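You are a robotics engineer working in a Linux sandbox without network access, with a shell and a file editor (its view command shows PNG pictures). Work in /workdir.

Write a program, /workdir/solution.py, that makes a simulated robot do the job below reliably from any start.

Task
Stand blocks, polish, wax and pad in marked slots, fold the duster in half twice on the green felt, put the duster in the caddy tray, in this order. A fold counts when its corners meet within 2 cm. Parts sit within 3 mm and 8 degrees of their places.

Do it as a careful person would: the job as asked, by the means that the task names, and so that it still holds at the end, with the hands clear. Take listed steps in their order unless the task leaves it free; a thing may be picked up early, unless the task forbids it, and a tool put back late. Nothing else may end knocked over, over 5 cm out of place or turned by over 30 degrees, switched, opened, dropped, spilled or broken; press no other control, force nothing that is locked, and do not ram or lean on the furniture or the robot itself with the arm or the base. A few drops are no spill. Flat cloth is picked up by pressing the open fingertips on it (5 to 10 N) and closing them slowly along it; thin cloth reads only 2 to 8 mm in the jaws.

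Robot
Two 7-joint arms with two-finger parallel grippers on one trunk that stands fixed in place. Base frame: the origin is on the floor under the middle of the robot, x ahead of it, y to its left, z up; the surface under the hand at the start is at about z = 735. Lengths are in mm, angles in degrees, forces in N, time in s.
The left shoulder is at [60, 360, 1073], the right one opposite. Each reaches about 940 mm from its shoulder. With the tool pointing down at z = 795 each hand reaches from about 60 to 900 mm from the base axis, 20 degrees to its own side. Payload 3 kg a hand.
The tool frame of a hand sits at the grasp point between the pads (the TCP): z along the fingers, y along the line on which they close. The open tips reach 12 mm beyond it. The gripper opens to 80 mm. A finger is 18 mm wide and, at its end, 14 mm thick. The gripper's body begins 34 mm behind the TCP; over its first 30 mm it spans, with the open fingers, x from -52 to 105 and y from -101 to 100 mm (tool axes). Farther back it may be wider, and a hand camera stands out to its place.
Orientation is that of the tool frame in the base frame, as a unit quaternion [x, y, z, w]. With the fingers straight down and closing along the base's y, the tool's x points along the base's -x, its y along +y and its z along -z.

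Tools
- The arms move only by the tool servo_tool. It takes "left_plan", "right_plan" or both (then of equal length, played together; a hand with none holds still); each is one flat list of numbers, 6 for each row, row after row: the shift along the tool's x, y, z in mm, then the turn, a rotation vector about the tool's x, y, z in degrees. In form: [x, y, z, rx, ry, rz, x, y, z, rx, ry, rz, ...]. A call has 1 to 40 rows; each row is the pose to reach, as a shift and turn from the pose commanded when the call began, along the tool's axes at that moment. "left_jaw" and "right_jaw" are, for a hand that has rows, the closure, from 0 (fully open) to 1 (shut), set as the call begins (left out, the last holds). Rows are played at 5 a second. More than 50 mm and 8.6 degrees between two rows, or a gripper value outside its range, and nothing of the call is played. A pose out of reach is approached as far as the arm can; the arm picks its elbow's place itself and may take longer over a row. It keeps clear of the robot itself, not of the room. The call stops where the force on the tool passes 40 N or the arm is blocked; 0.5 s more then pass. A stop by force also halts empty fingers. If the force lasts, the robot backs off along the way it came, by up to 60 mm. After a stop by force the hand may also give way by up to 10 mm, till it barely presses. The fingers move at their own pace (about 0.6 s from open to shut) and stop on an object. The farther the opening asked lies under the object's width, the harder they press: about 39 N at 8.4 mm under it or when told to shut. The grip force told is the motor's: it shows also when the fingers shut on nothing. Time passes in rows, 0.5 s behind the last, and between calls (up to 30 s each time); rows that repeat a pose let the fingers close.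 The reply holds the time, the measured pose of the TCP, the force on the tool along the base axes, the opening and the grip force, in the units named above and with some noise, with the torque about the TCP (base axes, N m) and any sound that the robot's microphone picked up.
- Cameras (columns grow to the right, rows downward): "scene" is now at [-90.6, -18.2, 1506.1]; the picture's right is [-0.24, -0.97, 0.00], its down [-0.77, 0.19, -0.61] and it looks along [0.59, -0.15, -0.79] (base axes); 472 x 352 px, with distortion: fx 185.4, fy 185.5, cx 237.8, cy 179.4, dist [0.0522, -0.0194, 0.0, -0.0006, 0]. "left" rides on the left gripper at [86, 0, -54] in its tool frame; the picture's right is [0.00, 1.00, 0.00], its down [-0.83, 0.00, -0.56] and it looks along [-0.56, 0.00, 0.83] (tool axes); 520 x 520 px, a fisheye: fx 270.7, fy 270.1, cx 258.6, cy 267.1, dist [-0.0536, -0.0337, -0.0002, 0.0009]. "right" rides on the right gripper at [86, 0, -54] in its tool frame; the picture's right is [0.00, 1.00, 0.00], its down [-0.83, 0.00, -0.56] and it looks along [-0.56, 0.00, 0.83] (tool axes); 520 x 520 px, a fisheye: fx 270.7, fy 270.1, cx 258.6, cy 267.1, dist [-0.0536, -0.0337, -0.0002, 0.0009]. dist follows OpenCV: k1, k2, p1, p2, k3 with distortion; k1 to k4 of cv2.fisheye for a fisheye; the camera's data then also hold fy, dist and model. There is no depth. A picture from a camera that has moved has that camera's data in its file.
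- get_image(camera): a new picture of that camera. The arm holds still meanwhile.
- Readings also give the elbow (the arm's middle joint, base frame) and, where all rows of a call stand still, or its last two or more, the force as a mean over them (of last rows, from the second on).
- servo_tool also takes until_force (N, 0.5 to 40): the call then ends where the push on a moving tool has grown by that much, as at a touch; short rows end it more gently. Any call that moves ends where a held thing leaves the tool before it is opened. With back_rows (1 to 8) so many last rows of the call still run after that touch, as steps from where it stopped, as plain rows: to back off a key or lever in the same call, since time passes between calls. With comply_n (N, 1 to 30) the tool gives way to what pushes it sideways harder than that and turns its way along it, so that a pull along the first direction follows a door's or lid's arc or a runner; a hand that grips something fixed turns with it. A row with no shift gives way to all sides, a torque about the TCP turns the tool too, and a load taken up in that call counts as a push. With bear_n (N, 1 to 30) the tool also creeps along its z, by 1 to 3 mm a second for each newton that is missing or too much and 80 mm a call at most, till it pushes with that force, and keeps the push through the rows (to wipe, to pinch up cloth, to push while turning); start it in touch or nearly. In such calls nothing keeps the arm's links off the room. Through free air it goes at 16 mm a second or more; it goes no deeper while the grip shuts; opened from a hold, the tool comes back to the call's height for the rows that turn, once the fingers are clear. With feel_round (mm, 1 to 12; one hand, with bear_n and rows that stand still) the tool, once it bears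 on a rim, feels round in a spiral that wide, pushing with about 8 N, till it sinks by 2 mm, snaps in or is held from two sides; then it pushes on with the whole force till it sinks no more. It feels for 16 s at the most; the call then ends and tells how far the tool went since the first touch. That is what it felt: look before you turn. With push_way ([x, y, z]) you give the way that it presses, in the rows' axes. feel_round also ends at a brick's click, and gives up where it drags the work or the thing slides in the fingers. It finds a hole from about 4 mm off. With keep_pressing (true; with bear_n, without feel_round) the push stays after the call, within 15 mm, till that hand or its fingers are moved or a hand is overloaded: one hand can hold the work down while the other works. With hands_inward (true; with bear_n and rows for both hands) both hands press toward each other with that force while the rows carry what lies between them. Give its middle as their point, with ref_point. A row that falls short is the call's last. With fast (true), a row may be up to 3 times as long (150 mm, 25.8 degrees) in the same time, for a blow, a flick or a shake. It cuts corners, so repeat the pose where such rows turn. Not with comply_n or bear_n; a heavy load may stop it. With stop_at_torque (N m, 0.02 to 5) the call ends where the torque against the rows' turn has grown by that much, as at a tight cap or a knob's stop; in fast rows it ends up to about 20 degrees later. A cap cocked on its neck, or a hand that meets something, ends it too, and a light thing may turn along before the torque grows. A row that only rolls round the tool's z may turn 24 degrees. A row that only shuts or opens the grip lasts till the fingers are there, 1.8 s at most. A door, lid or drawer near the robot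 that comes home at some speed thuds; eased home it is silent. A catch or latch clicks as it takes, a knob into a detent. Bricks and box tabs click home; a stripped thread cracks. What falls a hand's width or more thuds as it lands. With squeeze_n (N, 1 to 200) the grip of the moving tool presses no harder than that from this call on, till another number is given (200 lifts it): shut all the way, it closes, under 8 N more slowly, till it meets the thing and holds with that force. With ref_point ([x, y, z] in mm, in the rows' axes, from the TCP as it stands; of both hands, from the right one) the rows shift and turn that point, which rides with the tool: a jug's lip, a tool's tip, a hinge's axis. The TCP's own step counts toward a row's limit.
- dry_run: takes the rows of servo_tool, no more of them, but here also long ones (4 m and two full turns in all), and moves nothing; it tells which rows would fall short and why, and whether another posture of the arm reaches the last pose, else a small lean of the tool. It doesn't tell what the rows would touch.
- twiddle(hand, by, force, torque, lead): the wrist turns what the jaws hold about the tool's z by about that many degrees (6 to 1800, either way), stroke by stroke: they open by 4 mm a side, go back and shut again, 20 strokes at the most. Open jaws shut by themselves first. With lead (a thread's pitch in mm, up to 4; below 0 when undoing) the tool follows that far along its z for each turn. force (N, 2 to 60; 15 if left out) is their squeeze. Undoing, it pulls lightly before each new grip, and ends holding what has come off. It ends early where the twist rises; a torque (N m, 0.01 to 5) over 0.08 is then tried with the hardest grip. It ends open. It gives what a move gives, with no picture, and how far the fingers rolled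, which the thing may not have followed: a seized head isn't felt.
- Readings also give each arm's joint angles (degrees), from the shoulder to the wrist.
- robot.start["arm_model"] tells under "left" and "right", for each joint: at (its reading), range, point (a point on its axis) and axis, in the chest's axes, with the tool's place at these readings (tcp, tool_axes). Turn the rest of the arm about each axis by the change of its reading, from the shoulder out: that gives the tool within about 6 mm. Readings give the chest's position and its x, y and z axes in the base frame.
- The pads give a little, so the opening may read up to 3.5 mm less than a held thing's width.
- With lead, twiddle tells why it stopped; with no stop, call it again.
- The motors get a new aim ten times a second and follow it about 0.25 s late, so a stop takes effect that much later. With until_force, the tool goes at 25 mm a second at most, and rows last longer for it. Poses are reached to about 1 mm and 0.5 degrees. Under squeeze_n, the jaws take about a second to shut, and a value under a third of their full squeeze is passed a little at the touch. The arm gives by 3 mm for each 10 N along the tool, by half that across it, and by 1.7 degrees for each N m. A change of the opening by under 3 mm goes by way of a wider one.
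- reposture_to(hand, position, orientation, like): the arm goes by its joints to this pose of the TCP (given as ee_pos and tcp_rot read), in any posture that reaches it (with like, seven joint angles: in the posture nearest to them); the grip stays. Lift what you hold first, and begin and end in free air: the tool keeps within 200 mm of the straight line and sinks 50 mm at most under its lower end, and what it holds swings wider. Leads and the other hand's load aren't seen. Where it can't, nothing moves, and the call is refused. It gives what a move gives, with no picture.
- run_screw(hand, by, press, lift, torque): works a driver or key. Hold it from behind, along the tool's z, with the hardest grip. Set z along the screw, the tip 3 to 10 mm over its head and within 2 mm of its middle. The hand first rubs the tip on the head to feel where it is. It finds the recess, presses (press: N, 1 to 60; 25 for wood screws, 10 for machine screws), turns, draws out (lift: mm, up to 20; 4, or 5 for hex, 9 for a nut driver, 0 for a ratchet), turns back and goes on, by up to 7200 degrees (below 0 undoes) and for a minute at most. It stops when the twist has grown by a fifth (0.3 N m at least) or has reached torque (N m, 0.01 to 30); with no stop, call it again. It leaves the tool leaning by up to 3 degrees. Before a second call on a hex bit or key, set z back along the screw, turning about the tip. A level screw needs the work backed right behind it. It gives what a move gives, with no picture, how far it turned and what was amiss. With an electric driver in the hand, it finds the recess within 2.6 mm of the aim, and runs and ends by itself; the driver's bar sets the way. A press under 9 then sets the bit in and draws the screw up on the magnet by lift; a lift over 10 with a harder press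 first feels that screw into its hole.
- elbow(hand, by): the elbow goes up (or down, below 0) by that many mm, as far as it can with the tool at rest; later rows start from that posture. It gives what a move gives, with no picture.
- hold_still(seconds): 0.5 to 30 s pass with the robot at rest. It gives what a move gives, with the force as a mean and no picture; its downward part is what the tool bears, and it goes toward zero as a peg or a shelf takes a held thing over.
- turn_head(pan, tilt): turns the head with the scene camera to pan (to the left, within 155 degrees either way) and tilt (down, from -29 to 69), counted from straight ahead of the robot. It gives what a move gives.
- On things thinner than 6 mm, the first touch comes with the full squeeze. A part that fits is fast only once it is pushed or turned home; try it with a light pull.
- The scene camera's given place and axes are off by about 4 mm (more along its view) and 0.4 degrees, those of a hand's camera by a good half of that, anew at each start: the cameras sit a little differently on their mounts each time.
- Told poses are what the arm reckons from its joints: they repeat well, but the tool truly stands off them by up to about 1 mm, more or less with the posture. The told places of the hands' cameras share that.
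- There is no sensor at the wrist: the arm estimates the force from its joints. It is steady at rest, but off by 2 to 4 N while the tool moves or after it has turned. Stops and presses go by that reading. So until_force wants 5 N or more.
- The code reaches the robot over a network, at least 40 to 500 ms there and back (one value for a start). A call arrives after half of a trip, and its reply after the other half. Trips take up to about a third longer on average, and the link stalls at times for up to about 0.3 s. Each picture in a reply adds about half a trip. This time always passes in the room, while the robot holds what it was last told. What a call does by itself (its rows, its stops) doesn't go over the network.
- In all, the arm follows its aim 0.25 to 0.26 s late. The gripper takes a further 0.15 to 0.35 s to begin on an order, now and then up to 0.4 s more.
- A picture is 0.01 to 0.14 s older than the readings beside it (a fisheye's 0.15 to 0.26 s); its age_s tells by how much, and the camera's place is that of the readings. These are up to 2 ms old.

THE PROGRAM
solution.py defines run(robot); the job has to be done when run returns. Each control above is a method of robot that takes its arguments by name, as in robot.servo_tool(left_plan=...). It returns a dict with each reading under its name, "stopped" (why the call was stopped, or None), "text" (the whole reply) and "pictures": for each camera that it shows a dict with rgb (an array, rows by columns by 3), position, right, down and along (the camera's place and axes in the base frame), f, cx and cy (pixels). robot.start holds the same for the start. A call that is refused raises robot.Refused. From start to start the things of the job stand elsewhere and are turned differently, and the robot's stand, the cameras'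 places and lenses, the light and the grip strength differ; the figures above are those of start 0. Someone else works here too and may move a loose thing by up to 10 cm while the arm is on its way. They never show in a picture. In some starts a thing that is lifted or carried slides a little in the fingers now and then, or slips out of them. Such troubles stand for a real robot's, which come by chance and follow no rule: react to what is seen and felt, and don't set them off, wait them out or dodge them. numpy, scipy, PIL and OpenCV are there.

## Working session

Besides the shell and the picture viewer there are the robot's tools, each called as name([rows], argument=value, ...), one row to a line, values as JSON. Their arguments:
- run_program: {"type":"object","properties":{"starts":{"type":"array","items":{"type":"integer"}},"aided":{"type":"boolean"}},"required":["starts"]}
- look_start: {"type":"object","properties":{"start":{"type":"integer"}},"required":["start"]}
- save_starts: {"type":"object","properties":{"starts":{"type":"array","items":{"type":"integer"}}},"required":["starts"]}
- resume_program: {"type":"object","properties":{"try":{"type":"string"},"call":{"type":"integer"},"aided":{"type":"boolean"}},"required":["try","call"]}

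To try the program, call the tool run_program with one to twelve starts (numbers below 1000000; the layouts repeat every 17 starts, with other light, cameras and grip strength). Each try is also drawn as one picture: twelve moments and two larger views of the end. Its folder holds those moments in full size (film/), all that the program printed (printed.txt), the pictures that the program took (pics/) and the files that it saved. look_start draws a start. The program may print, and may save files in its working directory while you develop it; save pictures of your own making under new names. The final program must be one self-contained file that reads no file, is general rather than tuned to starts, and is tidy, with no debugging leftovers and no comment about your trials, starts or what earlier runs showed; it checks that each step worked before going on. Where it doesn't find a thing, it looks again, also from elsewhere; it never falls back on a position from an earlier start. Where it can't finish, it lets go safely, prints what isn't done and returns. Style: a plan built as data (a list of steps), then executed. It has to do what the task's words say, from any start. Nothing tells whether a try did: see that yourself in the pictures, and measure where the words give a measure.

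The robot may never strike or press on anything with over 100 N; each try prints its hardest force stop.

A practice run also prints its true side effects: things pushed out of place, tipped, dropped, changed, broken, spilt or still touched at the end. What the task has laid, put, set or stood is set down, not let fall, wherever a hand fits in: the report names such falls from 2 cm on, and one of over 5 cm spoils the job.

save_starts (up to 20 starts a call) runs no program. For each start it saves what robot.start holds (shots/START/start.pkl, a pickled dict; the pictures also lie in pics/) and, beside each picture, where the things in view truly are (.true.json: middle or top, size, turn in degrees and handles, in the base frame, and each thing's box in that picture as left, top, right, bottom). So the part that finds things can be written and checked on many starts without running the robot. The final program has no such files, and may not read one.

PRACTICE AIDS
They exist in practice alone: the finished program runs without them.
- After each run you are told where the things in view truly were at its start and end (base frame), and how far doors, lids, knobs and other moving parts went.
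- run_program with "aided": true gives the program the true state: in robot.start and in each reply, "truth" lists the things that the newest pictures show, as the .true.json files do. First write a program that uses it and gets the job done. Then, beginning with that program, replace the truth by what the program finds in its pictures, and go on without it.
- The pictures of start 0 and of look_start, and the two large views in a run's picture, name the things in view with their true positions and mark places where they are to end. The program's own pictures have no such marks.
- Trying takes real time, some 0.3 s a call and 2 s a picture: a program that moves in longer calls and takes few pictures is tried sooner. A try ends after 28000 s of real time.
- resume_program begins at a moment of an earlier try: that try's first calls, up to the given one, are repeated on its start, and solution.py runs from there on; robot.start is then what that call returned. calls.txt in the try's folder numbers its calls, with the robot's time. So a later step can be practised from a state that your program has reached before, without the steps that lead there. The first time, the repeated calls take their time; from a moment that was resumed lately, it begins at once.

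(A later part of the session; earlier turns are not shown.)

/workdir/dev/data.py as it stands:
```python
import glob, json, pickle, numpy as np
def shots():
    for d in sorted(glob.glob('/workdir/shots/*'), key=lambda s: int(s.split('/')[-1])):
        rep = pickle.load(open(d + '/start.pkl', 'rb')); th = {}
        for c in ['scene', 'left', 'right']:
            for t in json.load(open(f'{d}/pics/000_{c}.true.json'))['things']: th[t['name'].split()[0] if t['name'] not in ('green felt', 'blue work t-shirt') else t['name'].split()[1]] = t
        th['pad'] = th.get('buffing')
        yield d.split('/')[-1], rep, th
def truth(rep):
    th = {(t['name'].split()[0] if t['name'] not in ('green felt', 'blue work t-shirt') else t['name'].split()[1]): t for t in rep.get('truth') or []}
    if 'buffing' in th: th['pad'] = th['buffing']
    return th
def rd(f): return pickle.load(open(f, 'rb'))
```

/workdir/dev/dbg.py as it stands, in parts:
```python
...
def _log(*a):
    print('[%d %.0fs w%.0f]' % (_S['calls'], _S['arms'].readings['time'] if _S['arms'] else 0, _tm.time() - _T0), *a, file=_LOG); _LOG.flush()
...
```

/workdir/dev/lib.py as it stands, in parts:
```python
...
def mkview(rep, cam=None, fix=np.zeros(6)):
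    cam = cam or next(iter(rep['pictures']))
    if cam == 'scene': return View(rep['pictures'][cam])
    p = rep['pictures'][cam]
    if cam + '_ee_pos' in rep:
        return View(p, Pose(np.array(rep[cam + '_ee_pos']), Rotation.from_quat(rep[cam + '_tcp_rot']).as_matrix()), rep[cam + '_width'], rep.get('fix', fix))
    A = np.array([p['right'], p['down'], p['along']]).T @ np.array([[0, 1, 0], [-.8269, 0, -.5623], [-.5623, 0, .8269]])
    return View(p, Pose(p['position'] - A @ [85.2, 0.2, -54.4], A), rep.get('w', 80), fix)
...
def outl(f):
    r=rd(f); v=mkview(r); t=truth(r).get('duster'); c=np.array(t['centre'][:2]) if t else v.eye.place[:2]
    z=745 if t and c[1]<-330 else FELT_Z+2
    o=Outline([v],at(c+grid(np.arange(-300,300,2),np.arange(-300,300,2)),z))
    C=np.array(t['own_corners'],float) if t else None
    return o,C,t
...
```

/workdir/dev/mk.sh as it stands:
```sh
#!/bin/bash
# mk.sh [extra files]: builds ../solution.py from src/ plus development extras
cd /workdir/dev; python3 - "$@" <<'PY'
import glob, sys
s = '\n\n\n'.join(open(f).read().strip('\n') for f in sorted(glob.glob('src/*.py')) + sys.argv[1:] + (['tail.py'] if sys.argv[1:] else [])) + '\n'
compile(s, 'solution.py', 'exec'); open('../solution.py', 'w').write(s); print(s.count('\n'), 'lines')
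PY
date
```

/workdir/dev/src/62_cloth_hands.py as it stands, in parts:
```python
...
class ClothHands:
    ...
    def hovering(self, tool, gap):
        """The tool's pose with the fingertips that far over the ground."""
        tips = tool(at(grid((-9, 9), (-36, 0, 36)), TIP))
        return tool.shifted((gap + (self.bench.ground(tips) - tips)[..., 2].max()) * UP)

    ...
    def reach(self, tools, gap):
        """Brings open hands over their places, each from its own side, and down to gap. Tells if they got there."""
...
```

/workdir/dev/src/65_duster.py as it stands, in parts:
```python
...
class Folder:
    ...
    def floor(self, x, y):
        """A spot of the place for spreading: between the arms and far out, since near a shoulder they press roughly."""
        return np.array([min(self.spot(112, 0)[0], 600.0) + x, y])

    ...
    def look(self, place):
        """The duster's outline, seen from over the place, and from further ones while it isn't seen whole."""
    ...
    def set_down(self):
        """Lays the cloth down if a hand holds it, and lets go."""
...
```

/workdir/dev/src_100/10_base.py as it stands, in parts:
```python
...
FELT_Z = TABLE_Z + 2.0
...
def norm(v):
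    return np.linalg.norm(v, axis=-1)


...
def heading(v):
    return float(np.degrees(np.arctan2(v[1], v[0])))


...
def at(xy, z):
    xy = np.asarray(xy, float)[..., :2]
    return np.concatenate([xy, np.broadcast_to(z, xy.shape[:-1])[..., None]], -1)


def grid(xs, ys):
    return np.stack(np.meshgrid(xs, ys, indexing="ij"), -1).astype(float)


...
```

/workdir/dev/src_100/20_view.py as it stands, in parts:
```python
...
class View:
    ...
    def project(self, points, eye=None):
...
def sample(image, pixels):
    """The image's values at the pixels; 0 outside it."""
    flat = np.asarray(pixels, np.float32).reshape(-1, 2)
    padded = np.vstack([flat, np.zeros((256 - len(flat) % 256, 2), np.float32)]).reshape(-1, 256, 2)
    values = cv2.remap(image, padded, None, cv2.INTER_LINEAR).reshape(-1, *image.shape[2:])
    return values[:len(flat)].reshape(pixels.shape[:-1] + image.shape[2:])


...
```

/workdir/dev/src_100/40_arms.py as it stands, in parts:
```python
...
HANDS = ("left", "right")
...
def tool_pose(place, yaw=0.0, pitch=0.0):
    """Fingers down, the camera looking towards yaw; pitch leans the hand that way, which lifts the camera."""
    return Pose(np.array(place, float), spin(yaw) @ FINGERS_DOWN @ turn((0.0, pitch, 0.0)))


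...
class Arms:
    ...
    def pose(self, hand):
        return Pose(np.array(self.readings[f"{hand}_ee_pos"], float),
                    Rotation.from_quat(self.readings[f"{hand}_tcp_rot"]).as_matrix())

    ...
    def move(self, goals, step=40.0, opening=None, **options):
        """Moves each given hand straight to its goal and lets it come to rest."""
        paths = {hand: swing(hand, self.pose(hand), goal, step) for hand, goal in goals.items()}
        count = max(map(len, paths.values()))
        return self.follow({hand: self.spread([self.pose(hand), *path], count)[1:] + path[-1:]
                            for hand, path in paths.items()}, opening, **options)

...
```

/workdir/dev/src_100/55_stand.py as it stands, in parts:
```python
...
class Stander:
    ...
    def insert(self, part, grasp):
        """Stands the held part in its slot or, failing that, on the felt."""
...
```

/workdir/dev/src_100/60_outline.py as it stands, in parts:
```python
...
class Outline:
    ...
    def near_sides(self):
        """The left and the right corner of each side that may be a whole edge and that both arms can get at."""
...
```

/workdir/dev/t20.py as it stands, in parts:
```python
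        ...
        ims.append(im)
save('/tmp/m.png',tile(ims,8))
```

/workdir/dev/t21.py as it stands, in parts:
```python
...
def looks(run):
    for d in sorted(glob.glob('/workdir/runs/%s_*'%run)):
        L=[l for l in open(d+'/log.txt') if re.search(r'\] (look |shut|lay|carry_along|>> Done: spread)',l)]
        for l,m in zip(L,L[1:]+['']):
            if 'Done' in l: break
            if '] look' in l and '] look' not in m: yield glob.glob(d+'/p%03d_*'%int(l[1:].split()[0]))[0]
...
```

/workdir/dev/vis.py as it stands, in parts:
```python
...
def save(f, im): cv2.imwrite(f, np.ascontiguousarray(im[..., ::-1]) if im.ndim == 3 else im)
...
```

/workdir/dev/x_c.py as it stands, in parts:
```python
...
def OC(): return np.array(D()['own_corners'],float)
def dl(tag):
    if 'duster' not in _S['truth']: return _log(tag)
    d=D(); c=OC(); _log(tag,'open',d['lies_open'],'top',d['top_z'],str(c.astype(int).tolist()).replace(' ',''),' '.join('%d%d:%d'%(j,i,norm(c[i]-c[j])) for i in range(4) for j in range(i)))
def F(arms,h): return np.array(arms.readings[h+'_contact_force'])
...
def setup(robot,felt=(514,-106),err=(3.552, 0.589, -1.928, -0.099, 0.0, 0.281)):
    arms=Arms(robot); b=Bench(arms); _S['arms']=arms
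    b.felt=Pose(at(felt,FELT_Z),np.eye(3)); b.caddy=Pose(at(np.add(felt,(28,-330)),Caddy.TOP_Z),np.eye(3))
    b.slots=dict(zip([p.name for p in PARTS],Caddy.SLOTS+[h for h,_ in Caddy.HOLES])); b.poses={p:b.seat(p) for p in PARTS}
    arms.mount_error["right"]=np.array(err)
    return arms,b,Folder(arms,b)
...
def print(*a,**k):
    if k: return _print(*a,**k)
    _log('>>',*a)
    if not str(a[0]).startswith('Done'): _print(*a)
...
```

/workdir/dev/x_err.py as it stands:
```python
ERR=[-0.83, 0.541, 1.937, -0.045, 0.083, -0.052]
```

```bash
cd /workdir/dev; cat x_e.py; echo ------; cat x_c.py; echo ------; cat x_err.py; echo -----; cat tail.py; echo ----; cat src/90_plan.py; echo ----; cat dbg.py
```

```text
def run(robot):
    arms,b,f=setup(robot,(514,-106),ERR); hands=f.hands
    o=f.look(f.floor(0,0))
    if f.take(f.best_of(f.edge_pinches(o))) and f.hang_up():
        g=hands.tauten(); arms.look('scene'); dl('hung'); f.lay_out(g,hands.ARC)
    f.set_down(); f.look(f.floor(0,0))
------
# cloth tracing and experiment helpers
def D(): return _S['truth']['duster']
def OC(): return np.array(D()['own_corners'],float)
def dl(tag):
    if 'duster' not in _S['truth']: return _log(tag)
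    d=D(); c=OC(); _log(tag,'open',d['lies_open'],'top',d['top_z'],str(c.astype(int).tolist()).replace(' ',''),' '.join('%d%d:%d'%(j,i,norm(c[i]-c[j])) for i in range(4) for j in range(i)))
def F(arms,h): return np.array(arms.readings[h+'_contact_force'])
def jaws(arms,hs=HANDS): return [(arms.opening(h),arms.readings[h+'_grip_force']) for h in hs]
def setup(robot,felt=(514,-106),err=(3.552, 0.589, -1.928, -0.099, 0.0, 0.281)):
    arms=Arms(robot); b=Bench(arms); _S['arms']=arms
    b.felt=Pose(at(felt,FELT_Z),np.eye(3)); b.caddy=Pose(at(np.add(felt,(28,-330)),Caddy.TOP_Z),np.eye(3))
    b.slots=dict(zip([p.name for p in PARTS],Caddy.SLOTS+[h for h,_ in Caddy.HOLES])); b.poses={p:b.seat(p) for p in PARTS}
    arms.mount_error["right"]=np.array(err)
    return arms,b,Folder(arms,b)
_flook=Folder.outline
def overview(self,*a,**k):
    o=_flook(self,*a,**k); dl('look %.2f'%o.share)
    if o.share>.1:
        t=np.array([c.tip for c in o.quad(180)])
        _log('  ',' '.join('(%d,%d)a%d/%.1f'%(*c.tip,c.angle,c.likeness) for c in o.corners),'sides',norm(t-np.roll(t,-1,0)).round(),[(a.tip.astype(int),b.tip.astype(int)) for a,b in o.near_sides()],'FLAT' if o.is_flat else '')
    return o
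Folder.outline=overview
def _t2(cls,name,after):
    f=getattr(cls,name)
    def g(self,*a,**k):
        r=f(self,*a,**k); _log(name,_fmt(r),after(self,*a)); return r
    setattr(cls,name,g)
_t2(ClothHands,'shut',lambda s,t,*a:(jaws(s.arms,t),[s.arms.pose(h).place.round() for h in t]))
_t2(ClothHands,'tauten',lambda s,*a:jaws(s.arms))
_t2(Folder,'hang_up',lambda s,*a:'span %d'%s.hands.span()[1])
_t2(ClothHands,'lay',lambda s,*a:jaws(s.arms))
_t2(Bench,'measure_caddy',lambda s:('ERR',s.felt.place[:2].round().tolist(),s.arms.mount_error['right'].round(3).tolist()))
_print=print
def print(*a,**k):
    if k: return _print(*a,**k)
    _log('>>',*a)
    if not str(a[0]).startswith('Done'): _print(*a)
def _see(f,t):
    if _S.get('see'): f.arms.look(_S['see']); dl(t); _log('    ',jaws(f.arms),[float(f.arms.pose(h).place[2]) for h in HANDS])
_t2(ClothHands,'reach',lambda s,t,*a:[F(s.arms,h) for h in t])
_look0=Folder.look
def _guard(self,*a):
    late=self.arms.readings['time']-_S.setdefault('t0',self.arms.readings['time'])>_S.get('limit',800); o=_look0(self,*a)
    if late and _sys._getframe(1).f_code.co_name=='spread' and not o.is_flat: raise TimeoutError('cloth time limit')
    return o
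Folder.look=_guard

def _watch(name):
    f=getattr(Folder,name)
    def g(self,*a,**k):
        _S['see']='right'
        try: return f(self,*a,**k)
        finally: _S['see']=None
    setattr(Folder,name,g)
_watch('put_away')
def _after(name):
    f=getattr(ClothHands,name)
    def g(self,*a,**k):
        r=f(self,*a,**k)
        if _S.get('see'):
            _S['see']='right' if self.arms.pose('right').place[2]<950 else 'left'; _see(self,'after '+name)
        return r
    setattr(ClothHands,name,g)
for _n in ('shut',): _after(_n)
_t2(ClothHands,'carry_along',lambda s,*a:'')
_S['limit']=300
_t2(ClothHands,'smooth_out',lambda s,*a:'')
_t2(Folder,'bring_out_edge',lambda s,*a:'')
------
ERR=[-0.83, 0.541, 1.937, -0.045, 0.083, -0.052]
-----
_run = run
def run(robot):
    import traceback
    try: _run(robot)
    except Exception as e:
        _log(traceback.format_exc()); print('CRASH', repr(e)[:200], traceback.extract_tb(e.__traceback__)[-1][1:3])
----
# ---------------------------------------------------------------- the plan

@dataclass
class Step:
    name: str
    action: Callable[[], None]  # checks its own result and raises StepFailed where that is amiss
    back: int = 0               # how many steps before it have to be done again after it has failed


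def build_plan(bench, stander, folder):
    return [
        Step("find the felt and the caddy", bench.find_furniture),
        Step("stand the sanding blocks in their slots", partial(stander.stand, BLOCKS)),
        *(Step(f"stand the {part.name} in its slot", partial(stander.stand, [part])) for part in (POLISH, WAX, PAD)),
        Step("spread the duster on the felt", folder.spread),
        Step("fold the duster in half", folder.fold_once, back=1),
        Step("fold the duster in half again", folder.fold_twice, back=2),
        Step("put the duster in the tray", folder.put_away, back=3),
    ]


def execute(plan, recover, retries=6):
    """Does the steps in their order, going back after a failure. Gives the steps that are left undone."""
    index = 0
    while index < len(plan) and retries >= 0:
        step = plan[index]
        try:
            step.action()
            print(f"Done: {step.name}.")
            index += 1
        except StepFailed as failure:
            print(f"Failed to {step.name}: {failure}.")
            recover()
            index, retries = index - step.back, retries - 1
    return plan[index:]


def run(robot):
    arms = Arms(robot)
    bench = Bench(arms)
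    folder = Folder(arms, bench)
    for step in execute(build_plan(bench, Stander(arms, bench), folder), folder.set_down):
        print(f"Not done: {step.name}.")
    arms.park(*HANDS)
----

# ---- development only
import pickle as _pk, time as _tm, sys as _sys
np.set_printoptions(suppress=True, precision=1, linewidth=200)
_T0 = _tm.time(); _S = dict(n=0, calls=0, truth={}, arms=None)
def _log(*a):
    print('[%d %.0fs w%.0f]' % (_S['calls'], _S['arms'].readings['time'] if _S['arms'] else 0, _tm.time() - _T0), *a, file=_LOG); _LOG.flush()
_LOG = open('log.txt', 'w')
def _note(rep):
    _S['calls'] += 1
    for t in rep.get('truth') or []: _S['truth'][t['name']] = t
def _look(self, camera):
    rep = self.robot.get_image(camera=camera); _note(rep); _S['arms'] = self
    who = _sys._getframe(1).f_code.co_name
    d = {k: v for k, v in self.readings.items() if k not in ('pictures', 'arm_model', 'text')}; d.update(rep)
    if camera in HANDS: d['fix'] = self.mount_error[camera]
    _pk.dump(d, open('p%03d_%s_%s.pkl' % (_S['calls'], camera, who.strip('<>')), 'wb'))
    return self.view(camera, rep)
Arms.look = _look
def _servo(self, **order):
    rep = self.robot.servo_tool(**order); _note(rep); _S['arms'] = self
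    self.readings.update(rep)
    extra = [l for l in rep['text'].split('\n') if any(w in l for w in ('sound', 'heard', 'short', 'felt', 'slid')) and not l.startswith('stopped')]
    if rep['stopped'] or extra:
        hs = [h for h in HANDS if h + '_plan' in order]
        _log('   stop:', (rep['stopped'] or '').split('; the commanded')[0].replace('the force on the tool changed by as much as was asked', 'touch').replace('the held thing left the tool','LEFT').replace('stopped in ','').replace('the force on the tool passed its limit at','force').replace(' (the readings are from after the stop)',''), [e[:200] for e in extra], *['%s %.1f/%.0fN' % (self.pose(h).place.round(), self.opening(h), self.readings[h+'_grip_force']) for h in hs], *([np.round(self.readings[h+'_joint angles']).astype(int) for h in HANDS] if 'as was asked' not in (rep['stopped'] or '') else []))
    return rep['stopped']
Arms.servo = _servo
def _fmt(v):
    if isinstance(v, Part): return v.name
    if isinstance(v, Pose): return 'P(%s %s)' % (v.place, turn_vector(v.axes))
    if isinstance(v, Grasp): i = v.hold.inverse; return 'G(%s w%.0f %s foot %s up %s)' % (v.hand, v.width, v.final, i.place, np.degrees(i.axes[:2, 2]))
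    if isinstance(v, View): return 'V'
    if isinstance(v, (tuple, list)): return '(' + ', '.join(map(_fmt, v[:8])) + ')'
    if isinstance(v, dict): return '{' + ', '.join('%s: %s' % (_fmt(a), _fmt(b)) for a, b in v.items()) + '}'
    if isinstance(v, np.ndarray): return str(v).replace('\n', '') if v.size < 14 else 'arr'
    if isinstance(v, float): return '%.2f' % v
    return str(v)[:200]
def _tr(part):
    t = next((t for n, t in _S['truth'].items() if part.name.split()[0] in n.split() and 'foot_top_z' in t), None)
    return t and 'TRUE %s yaw %s tilt %s' % (t['centre'], t['yaw'], t['tilt'])
def _trace(cls, name, after=None):
    f = getattr(cls, name)
    def g(self, *a, **k):
        r = f(self, *a, **k)
        if name in ('unwind', 'can_reach'): _S['calls'] += 1
        try: _log(name, _fmt(a), '->', _fmt(r), after(self, *a) if after else '')
        except Exception as e: _log(name, 'tracer', repr(e))
        return r
    setattr(cls, name, g)
_pp = lambda s, p, *a: '%s %s' % (_fmt(s.poses.get(p)), _tr(p))
_trace(Arms, 'unwind', lambda s, h, *a: s.readings[h + '_joint angles'])
_trace(Bench, 'measure_caddy', lambda s: _fmt((s.felt, s.caddy, s.arms.mount_error['right'])))
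for _n in ('search', 'hunt'): _trace(Bench, _n, lambda s, p, *a: _tr(p))
_trace(Stander, 'nudge', lambda s, p: _tr(p))
for _n in ('recheck', 'check_seated', 'tell_ends'): _trace(Bench, _n, _pp)
_trace(Bench, 'survey')
_trace(Arms, 'can_reach')
_trace(Bench, 'track_caddy', lambda s, *a: _fmt(s.caddy))
for _n in ('pick', 'measure_hold', 'try_slot', 'set_aside', 'carry'): _trace(Stander, _n, lambda s, p, *a: _tr(p))
```

```bash
cd /workdir/dev; cat src/10_base.py src/40_arms.py
```

```text
"""Tidies a finishing bench: stands the parts in the caddy, folds the duster and lays it in the tray.

Lengths are in mm, angles in degrees and forces in N; places are in the robot's base frame.
"""
import itertools
from collections.abc import Callable
from dataclasses import dataclass
from functools import cache, cached_property, partial

import cv2
import numpy as np
from scipy import ndimage
from scipy.optimize import linear_sum_assignment
from scipy.spatial.transform import Rotation

TABLE_Z = 735.0
FELT_Z = TABLE_Z + 2.0
FELT_SIDE = 370.0
UP = np.array([0.0, 0.0, 1.0])


class StepFailed(Exception):
    """A step of the plan could not be done."""


# ---------------------------------------------------------------- geometry

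def turn(vector):
    return Rotation.from_rotvec(np.array(vector, float), degrees=True).as_matrix()


def turn_vector(matrix):
    return Rotation.from_matrix(matrix).as_rotvec(degrees=True)


def spin(angle):
    return turn(angle * UP)


def norm(v):
    return np.linalg.norm(v, axis=-1)


def unit(v):
    v = np.asarray(v, float)
    return v / (norm(v)[..., None] + 1e-9)


def heading(v):
    return float(np.degrees(np.arctan2(v[1], v[0])))


def way(angle):
    return np.stack([np.cos(np.radians(angle)), np.sin(np.radians(angle))], -1)


def across(v):
    return np.stack([-v[..., 1], v[..., 0]], -1)


def wrap(angle, period=360.0):
    return (angle + period / 2) % period - period / 2


def at(xy, z):
    xy = np.asarray(xy, float)[..., :2]
    return np.concatenate([xy, np.broadcast_to(z, xy.shape[:-1])[..., None]], -1)


def grid(xs, ys):
    return np.stack(np.meshgrid(xs, ys, indexing="ij"), -1).astype(float)


def ramp(value, zero, one):
    return np.clip((value - zero) / (one - zero), 0.0, 1.0)


def box_distance(points, low, high):
    return norm(np.maximum(0.0, np.maximum(np.subtract(low, points), np.subtract(points, high))))


@dataclass
class Pose:
    """A place and the axes (columns) of a frame."""
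    place: np.ndarray
    axes: np.ndarray

    def __call__(self, points):
        return np.asarray(points, float) @ self.axes.T + self.place

    def __matmul__(self, other):
        return Pose(self(other.place), self.axes @ other.axes)

    @property
    def inverse(self):
        return Pose(-self.axes.T @ self.place, self.axes.T)

    @property
    def tilt(self):
        return float(np.degrees(np.arccos(np.clip(self.axes[2, 2], -1.0, 1.0))))

    def shifted(self, by):
        return Pose(self.place + by, self.axes)

    def at_height(self, z):
        return Pose(at(self.place, z), self.axes)

    def nudged(self, change, frame=np.eye(3)):
        """Shifted by change[:3] and turned on the spot by change[3:], both along the axes of frame."""
        return Pose(self.place + frame @ change[:3], turn(frame @ change[3:]) @ self.axes)

    def towards(self, other, share):
        twist = turn_vector(self.axes.T @ other.axes)
        return Pose(self.place + (other.place - self.place) * share, self.axes @ turn(twist * share))
# ---------------------------------------------------------------- the arms

HANDS = ("left", "right")
SIDE = {"left": 1.0, "right": -1.0}
OTHER = {"left": "right", "right": "left"}
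SHOULDER = {hand: np.array([60.0, 360.0 * SIDE[hand], 1073.0]) for hand in HANDS}
CAMERA = np.array([86.0, 0.0, -54.0])
FINGERS_DOWN = np.diag([-1.0, 1.0, -1.0])
TIP = 12.5
FULLY_OPEN = 80.0
TRAVEL_Z = TABLE_Z + 135.0


def tool_pose(place, yaw=0.0, pitch=0.0):
    """Fingers down, the camera looking towards yaw; pitch leans the hand that way, which lifts the camera."""
    return Pose(np.array(place, float), spin(yaw) @ FINGERS_DOWN @ turn((0.0, pitch, 0.0)))


def camera_pose(eye, yaw=0.0, pitch=0.0):
    """The tool's pose that brings its camera to eye."""
    return tool_pose(eye, yaw, pitch) @ Pose(-CAMERA, np.eye(3))


def easy_yaw(hand, place):
    """The yaw in the middle of the wrist's range."""
    return heading(place - SHOULDER[hand]) - 45.0 * SIDE[hand]


def yaw_of(hand, pose):
    """The tool's yaw, counted the way round that the wrist can go."""
    easy = easy_yaw(hand, pose.place)
    return easy + wrap(heading(pose.axes[:, 1]) - 90.0 - easy)


def stretch(hand, pose):
    """How far the wrist is from the shoulder."""
    flange = pose((0.0, 0.0, -207.0)) - SHOULDER[hand]
    return norm(flange - 88.0 * unit(flange - (flange @ pose.axes[:, 2]) * pose.axes[:, 2]))


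def in_reach(hand, pose):
    return 210 < stretch(hand, pose) < 692 and abs(yaw_of(hand, pose) - easy_yaw(hand, pose.place)) < 152


def hand_boxes(opening):
    """The hand's shape in the tool's frame: the lowest and the highest corner of each of its boxes."""
    half = opening / 2
    return [((-9.5, -half - 14, -34), (9.5, half + 14, TIP)), ((-11, -half - 20, -34), (11, half + 20, -5)),
            ((-12, -half - 27, -34), (12, half + 27, -12)), ((-23, -102, -110), (23, 102, -34)),
            ((-50, -20, -110), (0, 20, -42)), ((0, -20, -90), (92, 20, -46)), ((0, -20, -90), (105, 20, -58)),
            ((-50, -95, -250), (50, 95, -105))]


@cache
def hand_points(opening):
    return np.vstack([list(itertools.product(*(np.linspace(a, b, int((b - a) / gap) + 2)
                                               for a, b, gap in zip(low, high, (16, 16, 80)))))
                      for low, high in hand_boxes(opening)])


def hand_clearance(pose, opening, points):
    """The least distance between the points and a hand at the pose."""
    local = pose.inverse(points)
    return min(box_distance(local, *box).min(initial=100.0) for box in hand_boxes(opening))


def line(start, end, step=40.0, twist=8.0):
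    """Poses from just after start to end, at most step and twist apart."""
    count = max(norm(end.place - start.place) / step, norm(turn_vector(start.axes.T @ end.axes)) / twist, 1)
    return [start.towards(end, share) for share in np.linspace(0, 1, int(np.ceil(count)) + 1)[1:]]


def swing(hand, start, end, step=40.0):
    """Like line, but turning the way round that the wrist can go."""
    first, last = yaw_of(hand, start), yaw_of(hand, end)
    unturned = Pose(end.place, spin(first - last) @ end.axes)
    lean = norm(turn_vector(start.axes.T @ unturned.axes))
    count = int(np.ceil(max(norm(end.place - start.place) / step, (abs(last - first) + lean) / 8.2, 1)))
    return [start.towards(unturned, share).nudged(np.r_[np.zeros(5), (last - first) * share])
            for share in np.linspace(0, 1, count + 1)[1:]]


class Arms:
    """Moves the hands by poses in the base frame and keeps the latest readings."""
    ROWS = 40

    def __init__(self, robot):
        self.robot = robot
        self.readings = dict(robot.start)
        self.mount_error = {hand: np.zeros(6) for hand in HANDS}

    def pose(self, hand):
        return Pose(np.array(self.readings[f"{hand}_ee_pos"], float),
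                    Rotation.from_quat(self.readings[f"{hand}_tcp_rot"]).as_matrix())

    def opening(self, hand):
        return float(self.readings[f"{hand}_width"])

    def view(self, camera, reply):
        picture = reply["pictures"][camera]
        if camera not in HANDS:
            return View(picture)
        return View(picture, self.pose(camera), self.opening(camera), self.mount_error[camera])

    def look(self, camera):
        return self.view(camera, self.robot.get_image(camera=camera))

    def servo(self, **order):
        """One call of the servo. Gives why it stopped early or was refused, or None."""
        try:
            reply = self.robot.servo_tool(**order)
        except self.robot.Refused as refusal:
            return str(refusal)
        self.readings.update(reply)
        return reply["stopped"]

    def follow(self, paths, opening=None, **options):
        """Plays a list of poses for each given hand, all in the same time. Gives why it stopped early, or None."""
        paths = {hand: line(self.pose(hand), path[0], 48.0, 8.4) + path[1:] for hand, path in paths.items()}
        count = max(map(len, paths.values()))
        paths = {hand: self.spread([self.pose(hand), *path], count) for hand, path in paths.items()}
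        for first in range(0, count, self.ROWS):
            order = dict(options)
            for hand, path in paths.items():
                order[f"{hand}_plan"] = self.rows(*path[first:first + 1 + self.ROWS])
                if opening is not None:
                    order[f"{hand}_jaw"] = float(np.clip(1 - opening / FULLY_OPEN, 0.0, 1.0))
            stopped = self.servo(**order)
            if stopped:
                return stopped
        return None

    @staticmethod
    def rows(start, *path):
        return [float(n) for row in map(start.inverse.__matmul__, path) for n in (*row.place, *turn_vector(row.axes))]

    def can_reach(self, hand, goal):
        path = self.spread([self.pose(hand), *swing(hand, self.pose(hand), goal)], 12)
        return "every row is in reach" in self.robot.dry_run(**{f"{hand}_plan": self.rows(*path)})["text"]

    @staticmethod
    def spread(path, count):
        """The same path in count steps."""
        marks = np.linspace(0, len(path) - 1, count + 1)[:-1]
        return [path[int(mark)].towards(path[int(mark) + 1], mark % 1) for mark in marks] + path[-1:]

    def move(self, goals, step=40.0, opening=None, **options):
        """Moves each given hand straight to its goal and lets it come to rest."""
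        paths = {hand: swing(hand, self.pose(hand), goal, step) for hand, goal in goals.items()}
        count = max(map(len, paths.values()))
        return self.follow({hand: self.spread([self.pose(hand), *path], count)[1:] + path[-1:]
                            for hand, path in paths.items()}, opening, **options)

    def travel(self, goals, opening=None):
        """Takes empty hands to their goals, first rising clear of everything on the table."""
        low = {hand: self.pose(hand).at_height(TRAVEL_Z) for hand in goals if self.pose(hand).place[2] < TRAVEL_Z - 5}
        if low:
            self.move(low)
        for _ in range(2):
            self.move(goals, 45.0, opening)
            short = [hand for hand, goal in goals.items() if not self.is_at(hand, goal)]
            if not short:
                return True
            for hand in short:
                self.unwind(hand)
        return False

    def is_at(self, hand, goal):
        off = goal.inverse @ self.pose(hand)
        return norm(off.place) < 8.0 and norm(turn_vector(off.axes)) < 3.0

    def touch(self, hand, goal, force=7.0, step=5.0):
        """Moves slowly towards the goal; tells whether the hand met something on the way."""
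        return bool(self.follow({hand: line(self.pose(hand), goal, step)}, until_force=force))

    def grip(self, hands, opening, rows=1, **options):
        return self.follow({hand: [self.pose(hand)] * rows for hand in hands}, opening, **options)

    def let_go(self, hand):
        """Sets down whatever the jaws hold, opens them and lifts the hand clear. Gives the height of the release."""
        if self.opening(hand) > 0.8 and self.readings[f"{hand}_grip_force"] > 2.0:
            self.touch(hand, self.pose(hand).at_height(TABLE_Z + TIP), 6.0)
            self.grip([hand], self.opening(hand) + 22.0)
        height = self.pose(hand).place[2]
        self.move({hand: self.pose(hand).at_height(max(height, TRAVEL_Z))}, 20.0)
        return height

    def trim(self, hand, goal):
        """Brings the hand to the goal as nearly as its joints allow."""
        for _ in range(5):
            self.move({hand: goal}, 10.0)
            off = self.pose(hand).place - goal.place
            if norm(off[:2]) < 0.3 and abs(off[2]) < 1.0:
                return

    def unwind(self, hand, goal=None):
        """Brings an empty arm back into its plain posture, elbow up, high over the table."""
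        if self.pose(hand).place[2] < TABLE_Z + 240:
            self.move({hand: self.pose(hand).at_height(TABLE_Z + 270)})
        goal = goal or tool_pose(at(SHOULDER[hand] + (400, 0, 0), TABLE_Z + 290))
        try:
            self.readings.update(self.robot.reposture_to(
                hand=hand, position=goal.place.tolist(), like=[0, -15, 0, 140, 0, 55, 0],
                orientation=Rotation.from_matrix(goal.axes).as_quat().tolist()))
        except self.robot.Refused as refusal:
            print(f"The {hand} arm keeps its posture: {refusal}")

    def ease(self, hand, goal=None):
        """Unwinds an empty arm if its upper arm has rolled far."""
        if abs(self.readings[f"{hand}_joint angles"][2]) > 48.0:
            self.unwind(hand, goal)

    def park(self, *hands):
        """Takes hands to their own sides, out of each other's way and clear of the work."""
        goals = {hand: tool_pose((420.0, 540.0 * SIDE[hand], TABLE_Z + 270)) for hand in hands}
        away = {hand: goal for hand, goal in goals.items() if not self.is_at(hand, goal)}
        if away:
            self.travel(away)

    def make_room_for(self, hand):
        if self.pose(OTHER[hand]).place[1] * SIDE[hand] > (-250.0 if hand == "left" else -500.0):
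            self.park(OTHER[hand])
        self.ease(hand)
```

```bash
cd /workdir/dev; cat t24.py; echo -----; cat t21.py; echo ----; cat lib.py; ls ../runs 2>/dev/null | tail -15; ls .. 
```

```text
import sys,glob,re; sys.path.insert(0,'/workdir/dev')
from lib import *
def folds(run):
  for d in sorted(glob.glob('/workdir/runs/%s_*'%run)):
    L=open(d+'/log.txt').read().split('\n')
    for i,l in enumerate(L):
        if 'Done: fold the duster in half.' in l or 'first fold do not' in l:
            K=[m for m in L[:i] if '] look' in m][-2:]
            yield d,[glob.glob(d+'/p%03d_*'%int(m[1:].split()[0]))[0] for m in K],[np.array(eval(re.search(r'\[\[.*\]\]',m)[0])) for m in K]
if __name__=='__main__':
  for run in sys.argv[1:]:
    for d,fs,(A,B) in folds(run):
        o=np.argsort(A[:,0]); n=sorted(o[:2],key=lambda i:-A[i,1]); f=sorted(o[2:],key=lambda i:-A[i,1])
        print(d[-11:].replace('start',''),*['| n%d z%d f%d z%d -> %d %s zn%d'%(a,A[a,2]-735,b,A[b,2]-735,norm(B[a]-B[b]),str((B[a]-B[b]).tolist()).replace(' ',''),B[a,2]-737) for a,b in zip(n,f)])
-----
"""t21.py RUN.. : what would be picked at each look; stats against the truth"""
import sys,glob,re,pickle; sys.path.insert(0,'/workdir/dev')
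from lib import *
from multiprocessing import Pool
class H:
    def has_room(s,h,t): return norm((t.place-SHOULDER[h])[:2])>300 and in_reach(h,t.at_height(750))
def looks(run):
    for d in sorted(glob.glob('/workdir/runs/%s_*'%run)):
        L=[l for l in open(d+'/log.txt') if re.search(r'\] (look |shut|lay|carry_along|>> Done: spread)',l)]
        for l,m in zip(L,L[1:]+['']):
            if 'Done' in l: break
            if '] look' in l and '] look' not in m: yield glob.glob(d+'/p%03d_*'%int(l[1:].split()[0]))[0]
def one(f):
    r=rd(f)
    if min(r['left_width'],r['right_width'])<15: return None
    o,C,t=outl(f)
    if not o.is_whole: return None
    F=Folder.__new__(Folder); F.misses=[]; F.hands=H()
    e=F.best_of(F.edge_pinches(o)); c=F.best_of(F.corner_pinches(o))
    def cn(t):
        k=min(o.corners,key=lambda k:norm(k.tip-t.place[:2])); d=norm(C[:,:2]-k.tip); return int(d.argmin()),int(d.min()),int(k.angle),round(float(k.sharpness),1),round(float(o.roughness(t)),2)
    tag=f.split('/')[-2].replace('start','')+':'+f.split('/')[-1][1:4]
    im=thumb(f,236,235,tag); cc=np.array(t['centre'][:2])
    for T,col in [(e,(255,0,255)) if e else (c,(0,0,255)) if c else (F.best_of(F.rim_pinches(o)),(0,0,0))]:
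      for tool in T.values():
        for sg in (-1,1):
            q=tool([(x,sg*y,0) for x,y in ((-9,22),(9,22),(9,36),(-9,36))])[:,:2]
            cv2.polylines(im,[((235-(q-cc))/470*235)[:,::-1].round().astype(np.int32)],True,col)
    return dict(tag=tag,share=o.share,flat=o.is_flat,e=[cn(t) for t in e.values()],c=[cn(t) for t in c.values()][:1],gap=[int(norm(np.subtract(*[t.place for t in T.values()]))) if T else 0 for T in (e,c)],im=im)
if __name__=='__main__':
    R=[r for r in Pool(6).map(one,[f for a in sys.argv[1:] for f in looks(a)]) if r]; pickle.dump(R,open('/tmp/R.pkl','wb'))
    print(len(R))
    E=[r for r in R if r['e']]; good=lambda r:max(k[1] for k in r['e'])<16 and (r['e'][0][0]-r['e'][1][0])%2
    print('edge',len(E),'good',sum(map(good,E)))
    for r in E: print('G' if good(r) else 'B',r['tag'],'%.2f'%r['share'],r['gap'][0],*[k[1:] for k in r['e']]) if not r['flat'] else 0
    K=[r for r in R if r['c']]; print('corner',len(K),'good',sum(r['c'][0][1]<16 for r in K))
    for r in K:
        if r['c'][0][1]>=16: print('B',r['tag'],'%.2f'%r['share'],r['gap'][1],r['c'])
----
import glob as _g
for _f in sorted(_g.glob('/workdir/dev/src/*.py')): exec(compile(open(_f).read(), _f, 'exec'))
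from data import *
from vis import save, tile
np.set_printoptions(suppress=True, precision=2, linewidth=200)
def mkview(rep, cam=None, fix=np.zeros(6)):
    cam = cam or next(iter(rep['pictures']))
    if cam == 'scene': return View(rep['pictures'][cam])
    p = rep['pictures'][cam]
    if cam + '_ee_pos' in rep:
        return View(p, Pose(np.array(rep[cam + '_ee_pos']), Rotation.from_quat(rep[cam + '_tcp_rot']).as_matrix()), rep[cam + '_width'], rep.get('fix', fix))
    A = np.array([p['right'], p['down'], p['along']]).T @ np.array([[0, 1, 0], [-.8269, 0, -.5623], [-.5623, 0, .8269]])
    return View(p, Pose(p['position'] - A @ [85.2, 0.2, -54.4], A), rep.get('w', 80), fix)
def draw(view, pts, im=None, col=(255, 0, 255), k=2):
    im = cv2.resize(view.rgb, None, fx=k, fy=k, interpolation=cv2.INTER_CUBIC) if im is None else im
    for u, v in view.project(pts): cv2.circle(im, (int(round((u + .5) * k - .5)), int(round((v + .5) * k - .5))), 1, col, -1)
    return im
def thumb(f,px=340,half=190,tag=None):
    r=rd(f); v=mkview(r); t=truth(r).get('duster') if r.get('truth') else None
    if 'view_from' in f:
        c=np.array(t['centre'][:2]) if t else v.eye.place[:2]+(20,0)
        g=np.linspace(half,-half,px); im=sample(v.rgb,v.project(at(c+grid(g,g),FELT_Z+3))).copy()
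        for i,k in enumerate(t['own_corners'] if t else []):
            k=np.array(k); k=v.eye.place+(k-v.eye.place)*(FELT_Z+3-v.eye.place[2])/(k[2]-v.eye.place[2])
            q=((half-(k[:2]-c))/(2*half)*(px-1))[::-1].round().astype(int); cv2.circle(im,tuple(map(int,q)),2,(255,0,0),-1); cv2.putText(im,str(i),(int(q[0])+4,int(q[1])),0,.4,(255,0,0))
    elif '_see' in f: im=cv2.resize(v.rgb[250:450,160:360],(px,px),interpolation=cv2.INTER_CUBIC)
    elif 'scene' in f: im=cv2.resize(v.rgb[70:250,110:290],(px,px),interpolation=cv2.INTER_CUBIC)
    else: im=cv2.resize(v.rgb[100:500,100:500],(px,px),interpolation=cv2.INTER_AREA)
    cv2.putText(im,tag or f.split('/')[-1][1:4],(2,11),0,.42,(255,255,255)); return im
def outl(f):
    r=rd(f); v=mkview(r); t=truth(r).get('duster'); c=np.array(t['centre'][:2]) if t else v.eye.place[:2]
    z=745 if t and c[1]<-330 else FELT_Z+2
    o=Outline([v],at(c+grid(np.arange(-300,300,2),np.arange(-300,300,2)),z))
    C=np.array(t['own_corners'],float) if t else None
    return o,C,t
def gaps(C): return sorted(int(round(norm(C[i]-C[j]))) for i in range(4) for j in range(i))
099_start92
099_start93
099_start94
099_start95
100_start86
100_start87
100_start88
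100_start89
100_start90
100_start91
100_start92
100_start93
100_start94
100_start95
101_start86
dev
pics
runs
shots
solution.py
start0
```

```bash
cd /workdir/dev; cat > t25.py <<'E'
"""t25.py RUN.. : bluntness of the corners of near sides against the truth"""
import sys,glob,re,pickle; sys.path.insert(0,'/workdir/dev')
from lib import *
from multiprocessing import Pool
from t21 import looks
def one(f):
    r=rd(f)
    if min(r['left_width'],r['right_width'])<15 or not r.get('truth') or 'duster' not in truth(r): return []
    o,C,t=outl(f); out=[]
    if not o.is_whole or o.share<.5: return []
    v=mkview(r)
    for k in {id(c):c for s in o.near_sides() for c in s}.values():
        d=norm(C[:,:2]-k.apex); i=d.argmin()
        tag=f.split('/')[-2].replace('start','')+':'+f.split('/')[-1][1:4]
        g=np.linspace(30,-30,110); im=sample(v.rgb,v.project(at(k.apex+14*k.inward+grid(g,g),FELT_Z+2))).copy()
        out.append(dict(tag=tag,i=int(i),d=float(d[i]),z=float(C[i,2]-735),gap=float(norm(o.rim-k.apex).min()),sh=float(k.sharpness),a=k.angle,flat=o.is_flat,share=o.share,im=im))
    return out
if __name__=='__main__':
    R=sum(Pool(6).map(one,[f for a in sys.argv[1:] for f in looks(a)]),[]); pickle.dump(R,open('/tmp/R25.pkl','wb'))
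    R=[r for r in R if r['d']<45]
    ok=[r for r in R if r['d']<6 and r['gap']<4]; print(len(R),'clean',len(ok),np.percentile([r['gap'] for r in ok],[50,90,100]))
    B=sorted([r for r in R if not(r['d']<6 and r['gap']<4)],key=lambda r:r['gap'])
    for r in B:
        cv2.putText(r['im'],r['tag'],(1,9),0,.33,(255,255,255)); cv2.putText(r['im'],'c%d d%d z%d g%.0f%s'%(r['i'],r['d'],r['z'],r['gap'],' F' if r['flat'] else ''),(1,106),0,.33,(255,0,0))
    print(len(B)); ims=[r['im'] for r in B]; ims+=[ims[0]*0]*(-len(ims)%10)
    from PIL import Image; Image.fromarray(np.vstack([np.hstack(ims[i:i+10]) for i in range(0,len(ims),10)])).save('/tmp/m.png')
E
python3 t25.py 080 082 095 096 097 099 100 101; python3 t24.py 080 082 095 096 100
```

```text
237 clean 115 [2.78 3.69 3.97]
122
080_53 | n2 z3 f3 z12 -> 5 [1,5,-1] zn1 | n1 z3 f0 z11 -> 1 [0,-1,-1] zn2
080_53 | n3 z6 f2 z4 -> 4 [-3,0,-3] zn1 | n0 z4 f1 z12 -> 4 [-4,-2,0] zn2
080_54 | n0 z14 f1 z14 -> 7 [2,3,-7] zn1 | n3 z3 f2 z12 -> 1 [-1,-1,-1] zn1
080_54 | n1 z3 f0 z13 -> 36 [22,-28,10] zn11 | n2 z4 f3 z6 -> 23 [-7,-22,0] zn1
080_55 | n3 z13 f0 z17 -> 1 [-1,0,0] zn1 | n2 z11 f1 z22 -> 6 [2,-5,-3] zn1
080_57 | n0 z10 f3 z4 -> 12 [-2,8,-9] zn1 | n1 z3 f2 z6 -> 10 [-10,1,-1] zn1
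080_58 | n3 z3 f2 z16 -> 4 [-3,3,0] zn1 | n0 z20 f1 z17 -> 14 [7,-9,-9] zn1
080_62 | n2 z19 f1 z8 -> 7 [1,1,-7] zn1 | n3 z3 f0 z4 -> 7 [-4,-4,-5] zn3
080_62 | n1 z3 f2 z21 -> 10 [-9,4,3] zn4 | n0 z3 f3 z5 -> 6 [-6,-1,-1] zn1
082_52 | n2 z3 f1 z12 -> 22 [14,12,-12] zn2 | n3 z9 f0 z13 -> 5 [-4,4,0] zn1
082_53 | n3 z3 f2 z4 -> 4 [-2,-4,-2] zn3 | n0 z15 f1 z20 -> 6 [-2,-6,0] zn2
082_59 | n3 z3 f0 z12 -> 9 [-3,-9,0] zn7 | n2 z3 f1 z4 -> 5 [-4,-4,1] zn6
082_60 | n0 z3 f1 z7 -> 18 [-4,18,-2] zn1 | n3 z3 f2 z3 -> 51 [20,46,-10] zn1
082_60 | n1 z3 f0 z9 -> 10 [-10,-2,0] zn1 | n2 z3 f3 z33 -> 2 [-2,-1,-1] zn7
082_61 | n3 z3 f2 z19 -> 5 [-1,-5,-1] zn2 | n0 z3 f1 z13 -> 10 [-6,-9,1] zn2
082_62 | n3 z3 f2 z10 -> 1 [-1,-1,-1] zn3 | n0 z19 f1 z15 -> 12 [-3,-7,-10] zn1
082_63 | n0 z22 f1 z13 -> 10 [-8,6,0] zn1 | n3 z3 f2 z11 -> 5 [-2,5,0] zn1
095_66 | n1 z1 f2 z11 -> 5 [-4,-2,-3] zn1 | n0 z15 f3 z7 -> 5 [-3,-5,0] zn1
095_67 | n0 z4 f3 z9 -> 5 [-5,3,0] zn1 | n1 z12 f2 z4 -> 9 [-5,5,-6] zn1
095_72 | n2 z7 f3 z16 -> 5 [-4,-3,0] zn1 | n1 z3 f0 z2 -> 8 [0,-8,-1] zn1
095_74 | n0 z4 f1 z13 -> 1 [0,1,0] zn5 | n3 z15 f2 z12 -> 4 [-4,0,-1] zn1
096_79 | n3 z3 f0 z1 -> 17 [-13,-12,-3] zn9 | n2 z12 f1 z7 -> 9 [-6,-7,0] zn1
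096_80 | n3 z4 f0 z10 -> 6 [-6,-3,0] zn1 | n2 z3 f1 z11 -> 5 [-5,-2,1] zn5
096_84 | n0 z1 f3 z4 -> 7 [-3,4,-5] zn1 | n1 z3 f2 z11 -> 5 [-5,2,0] zn1
100_86 | n3 z5 f2 z5 -> 8 [-8,-2,-1] zn1 | n0 z11 f1 z20 -> 23 [11,-21,-1] zn1
100_88 | n3 z1 f2 z6 -> 6 [-1,-6,0] zn1 | n0 z7 f1 z9 -> 8 [1,-8,-1] zn1
100_90 | n3 z4 f2 z9 -> 11 [-11,-2,-2] zn1 | n0 z7 f1 z10 -> 1 [0,-1,-1] zn1
100_92 | n3 z1 f2 z6 -> 6 [-4,-5,-2] zn5 | n0 z13 f1 z7 -> 3 [-1,-1,-3] zn1
100_94 | n3 z10 f2 z18 -> 20 [-16,-12,-2] zn0 | n0 z3 f1 z21 -> 16 [-15,-6,-3] zn14
100_95 | n3 z6 f2 z6 -> 23 [-17,-16,-2] zn1 | n0 z3 f1 z7 -> 3 [-3,-2,-1] zn6
```

View /tmp/m.png

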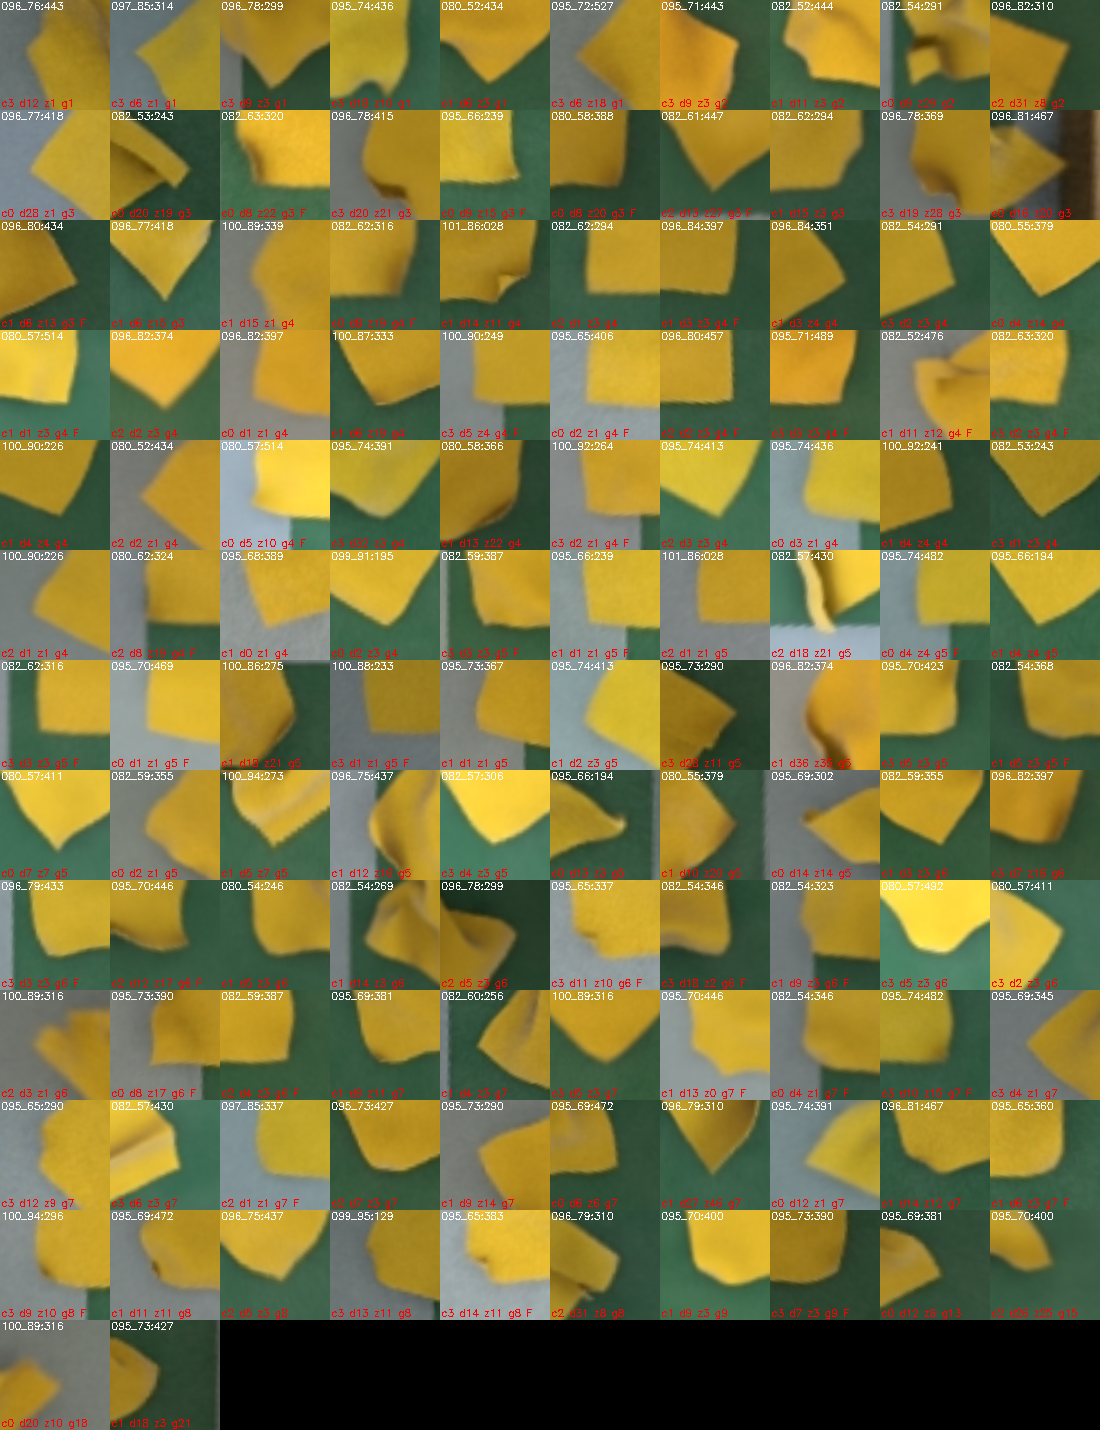

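```bash
cd /workdir/dev; cat ed.py; cat > x_e.py <<'E'
def run(robot):
    arms,b,f=setup(robot,(514,-106),ERR); hands=f.hands
    for gap in (4.5,3.0):
        o=f.look(f.floor(0,0))
        if OC()[1,2]<741 and gap<4: break
        cs=dict(zip(HANDS,o.near_edge))
        T=lambda d:{h:tool_pose(at(c.apex+d*c.inward,0.),heading(c.inward)) for h,c in cs.items()}
        hands.OPENING=0.0
        ok=hands.reach(T(40),gap); del hands.OPENING
        arms.look('right'); dl('down')
        for d in (20,8,-4,-18):
            arms.move({h:hands.hovering(t,gap) for h,t in T(d).items()},6.0); arms.look('right'); dl('d%d'%d); _log([arms.pose(h).place for h in HANDS],[F(arms,h) for h in HANDS])
        f.set_down()
    f.look(f.floor(0,0))
E
./mk.sh dbg.py x_c.py x_err.py x_e.py; python3 mock3.py 1 | tail -3
```

```text
class Ed:
    def __init__(s,p): s.p='/workdir/dev/'+p; s.s=open(s.p).read()
    def rep(s,a,b):
        assert s.s.count(a)==1,(s.s.count(a),a)
        s.s=s.s.replace(a,b); open(s.p,'w').write(s.s); return s
    def cut(s,a,b,new):
        i=s.s.index(a); j=s.s.index(b,i) if b else len(s.s)
        s.s=s.s[:i]+new+s.s[j:]; open(s.p,'w').write(s.s); return s
2411 lines
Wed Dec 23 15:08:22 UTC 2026
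[40 331s w0] look 0.91 open 0.89 top 750.0 [[372,-189,741],[606,-176,748],[609,112,750],[376,99,745]] 01:234 02:383 12:288 03:288 13:358 23:233
[40 331s w0]    (372,-189)a91/1.0 (639,-184)a88/1.0 (637,117)a78/0.7 (372,103)a87/1.0 sides [292. 267. 302. 265.] [(array([372, 103]), array([ 372, -189]))] FLAT
```

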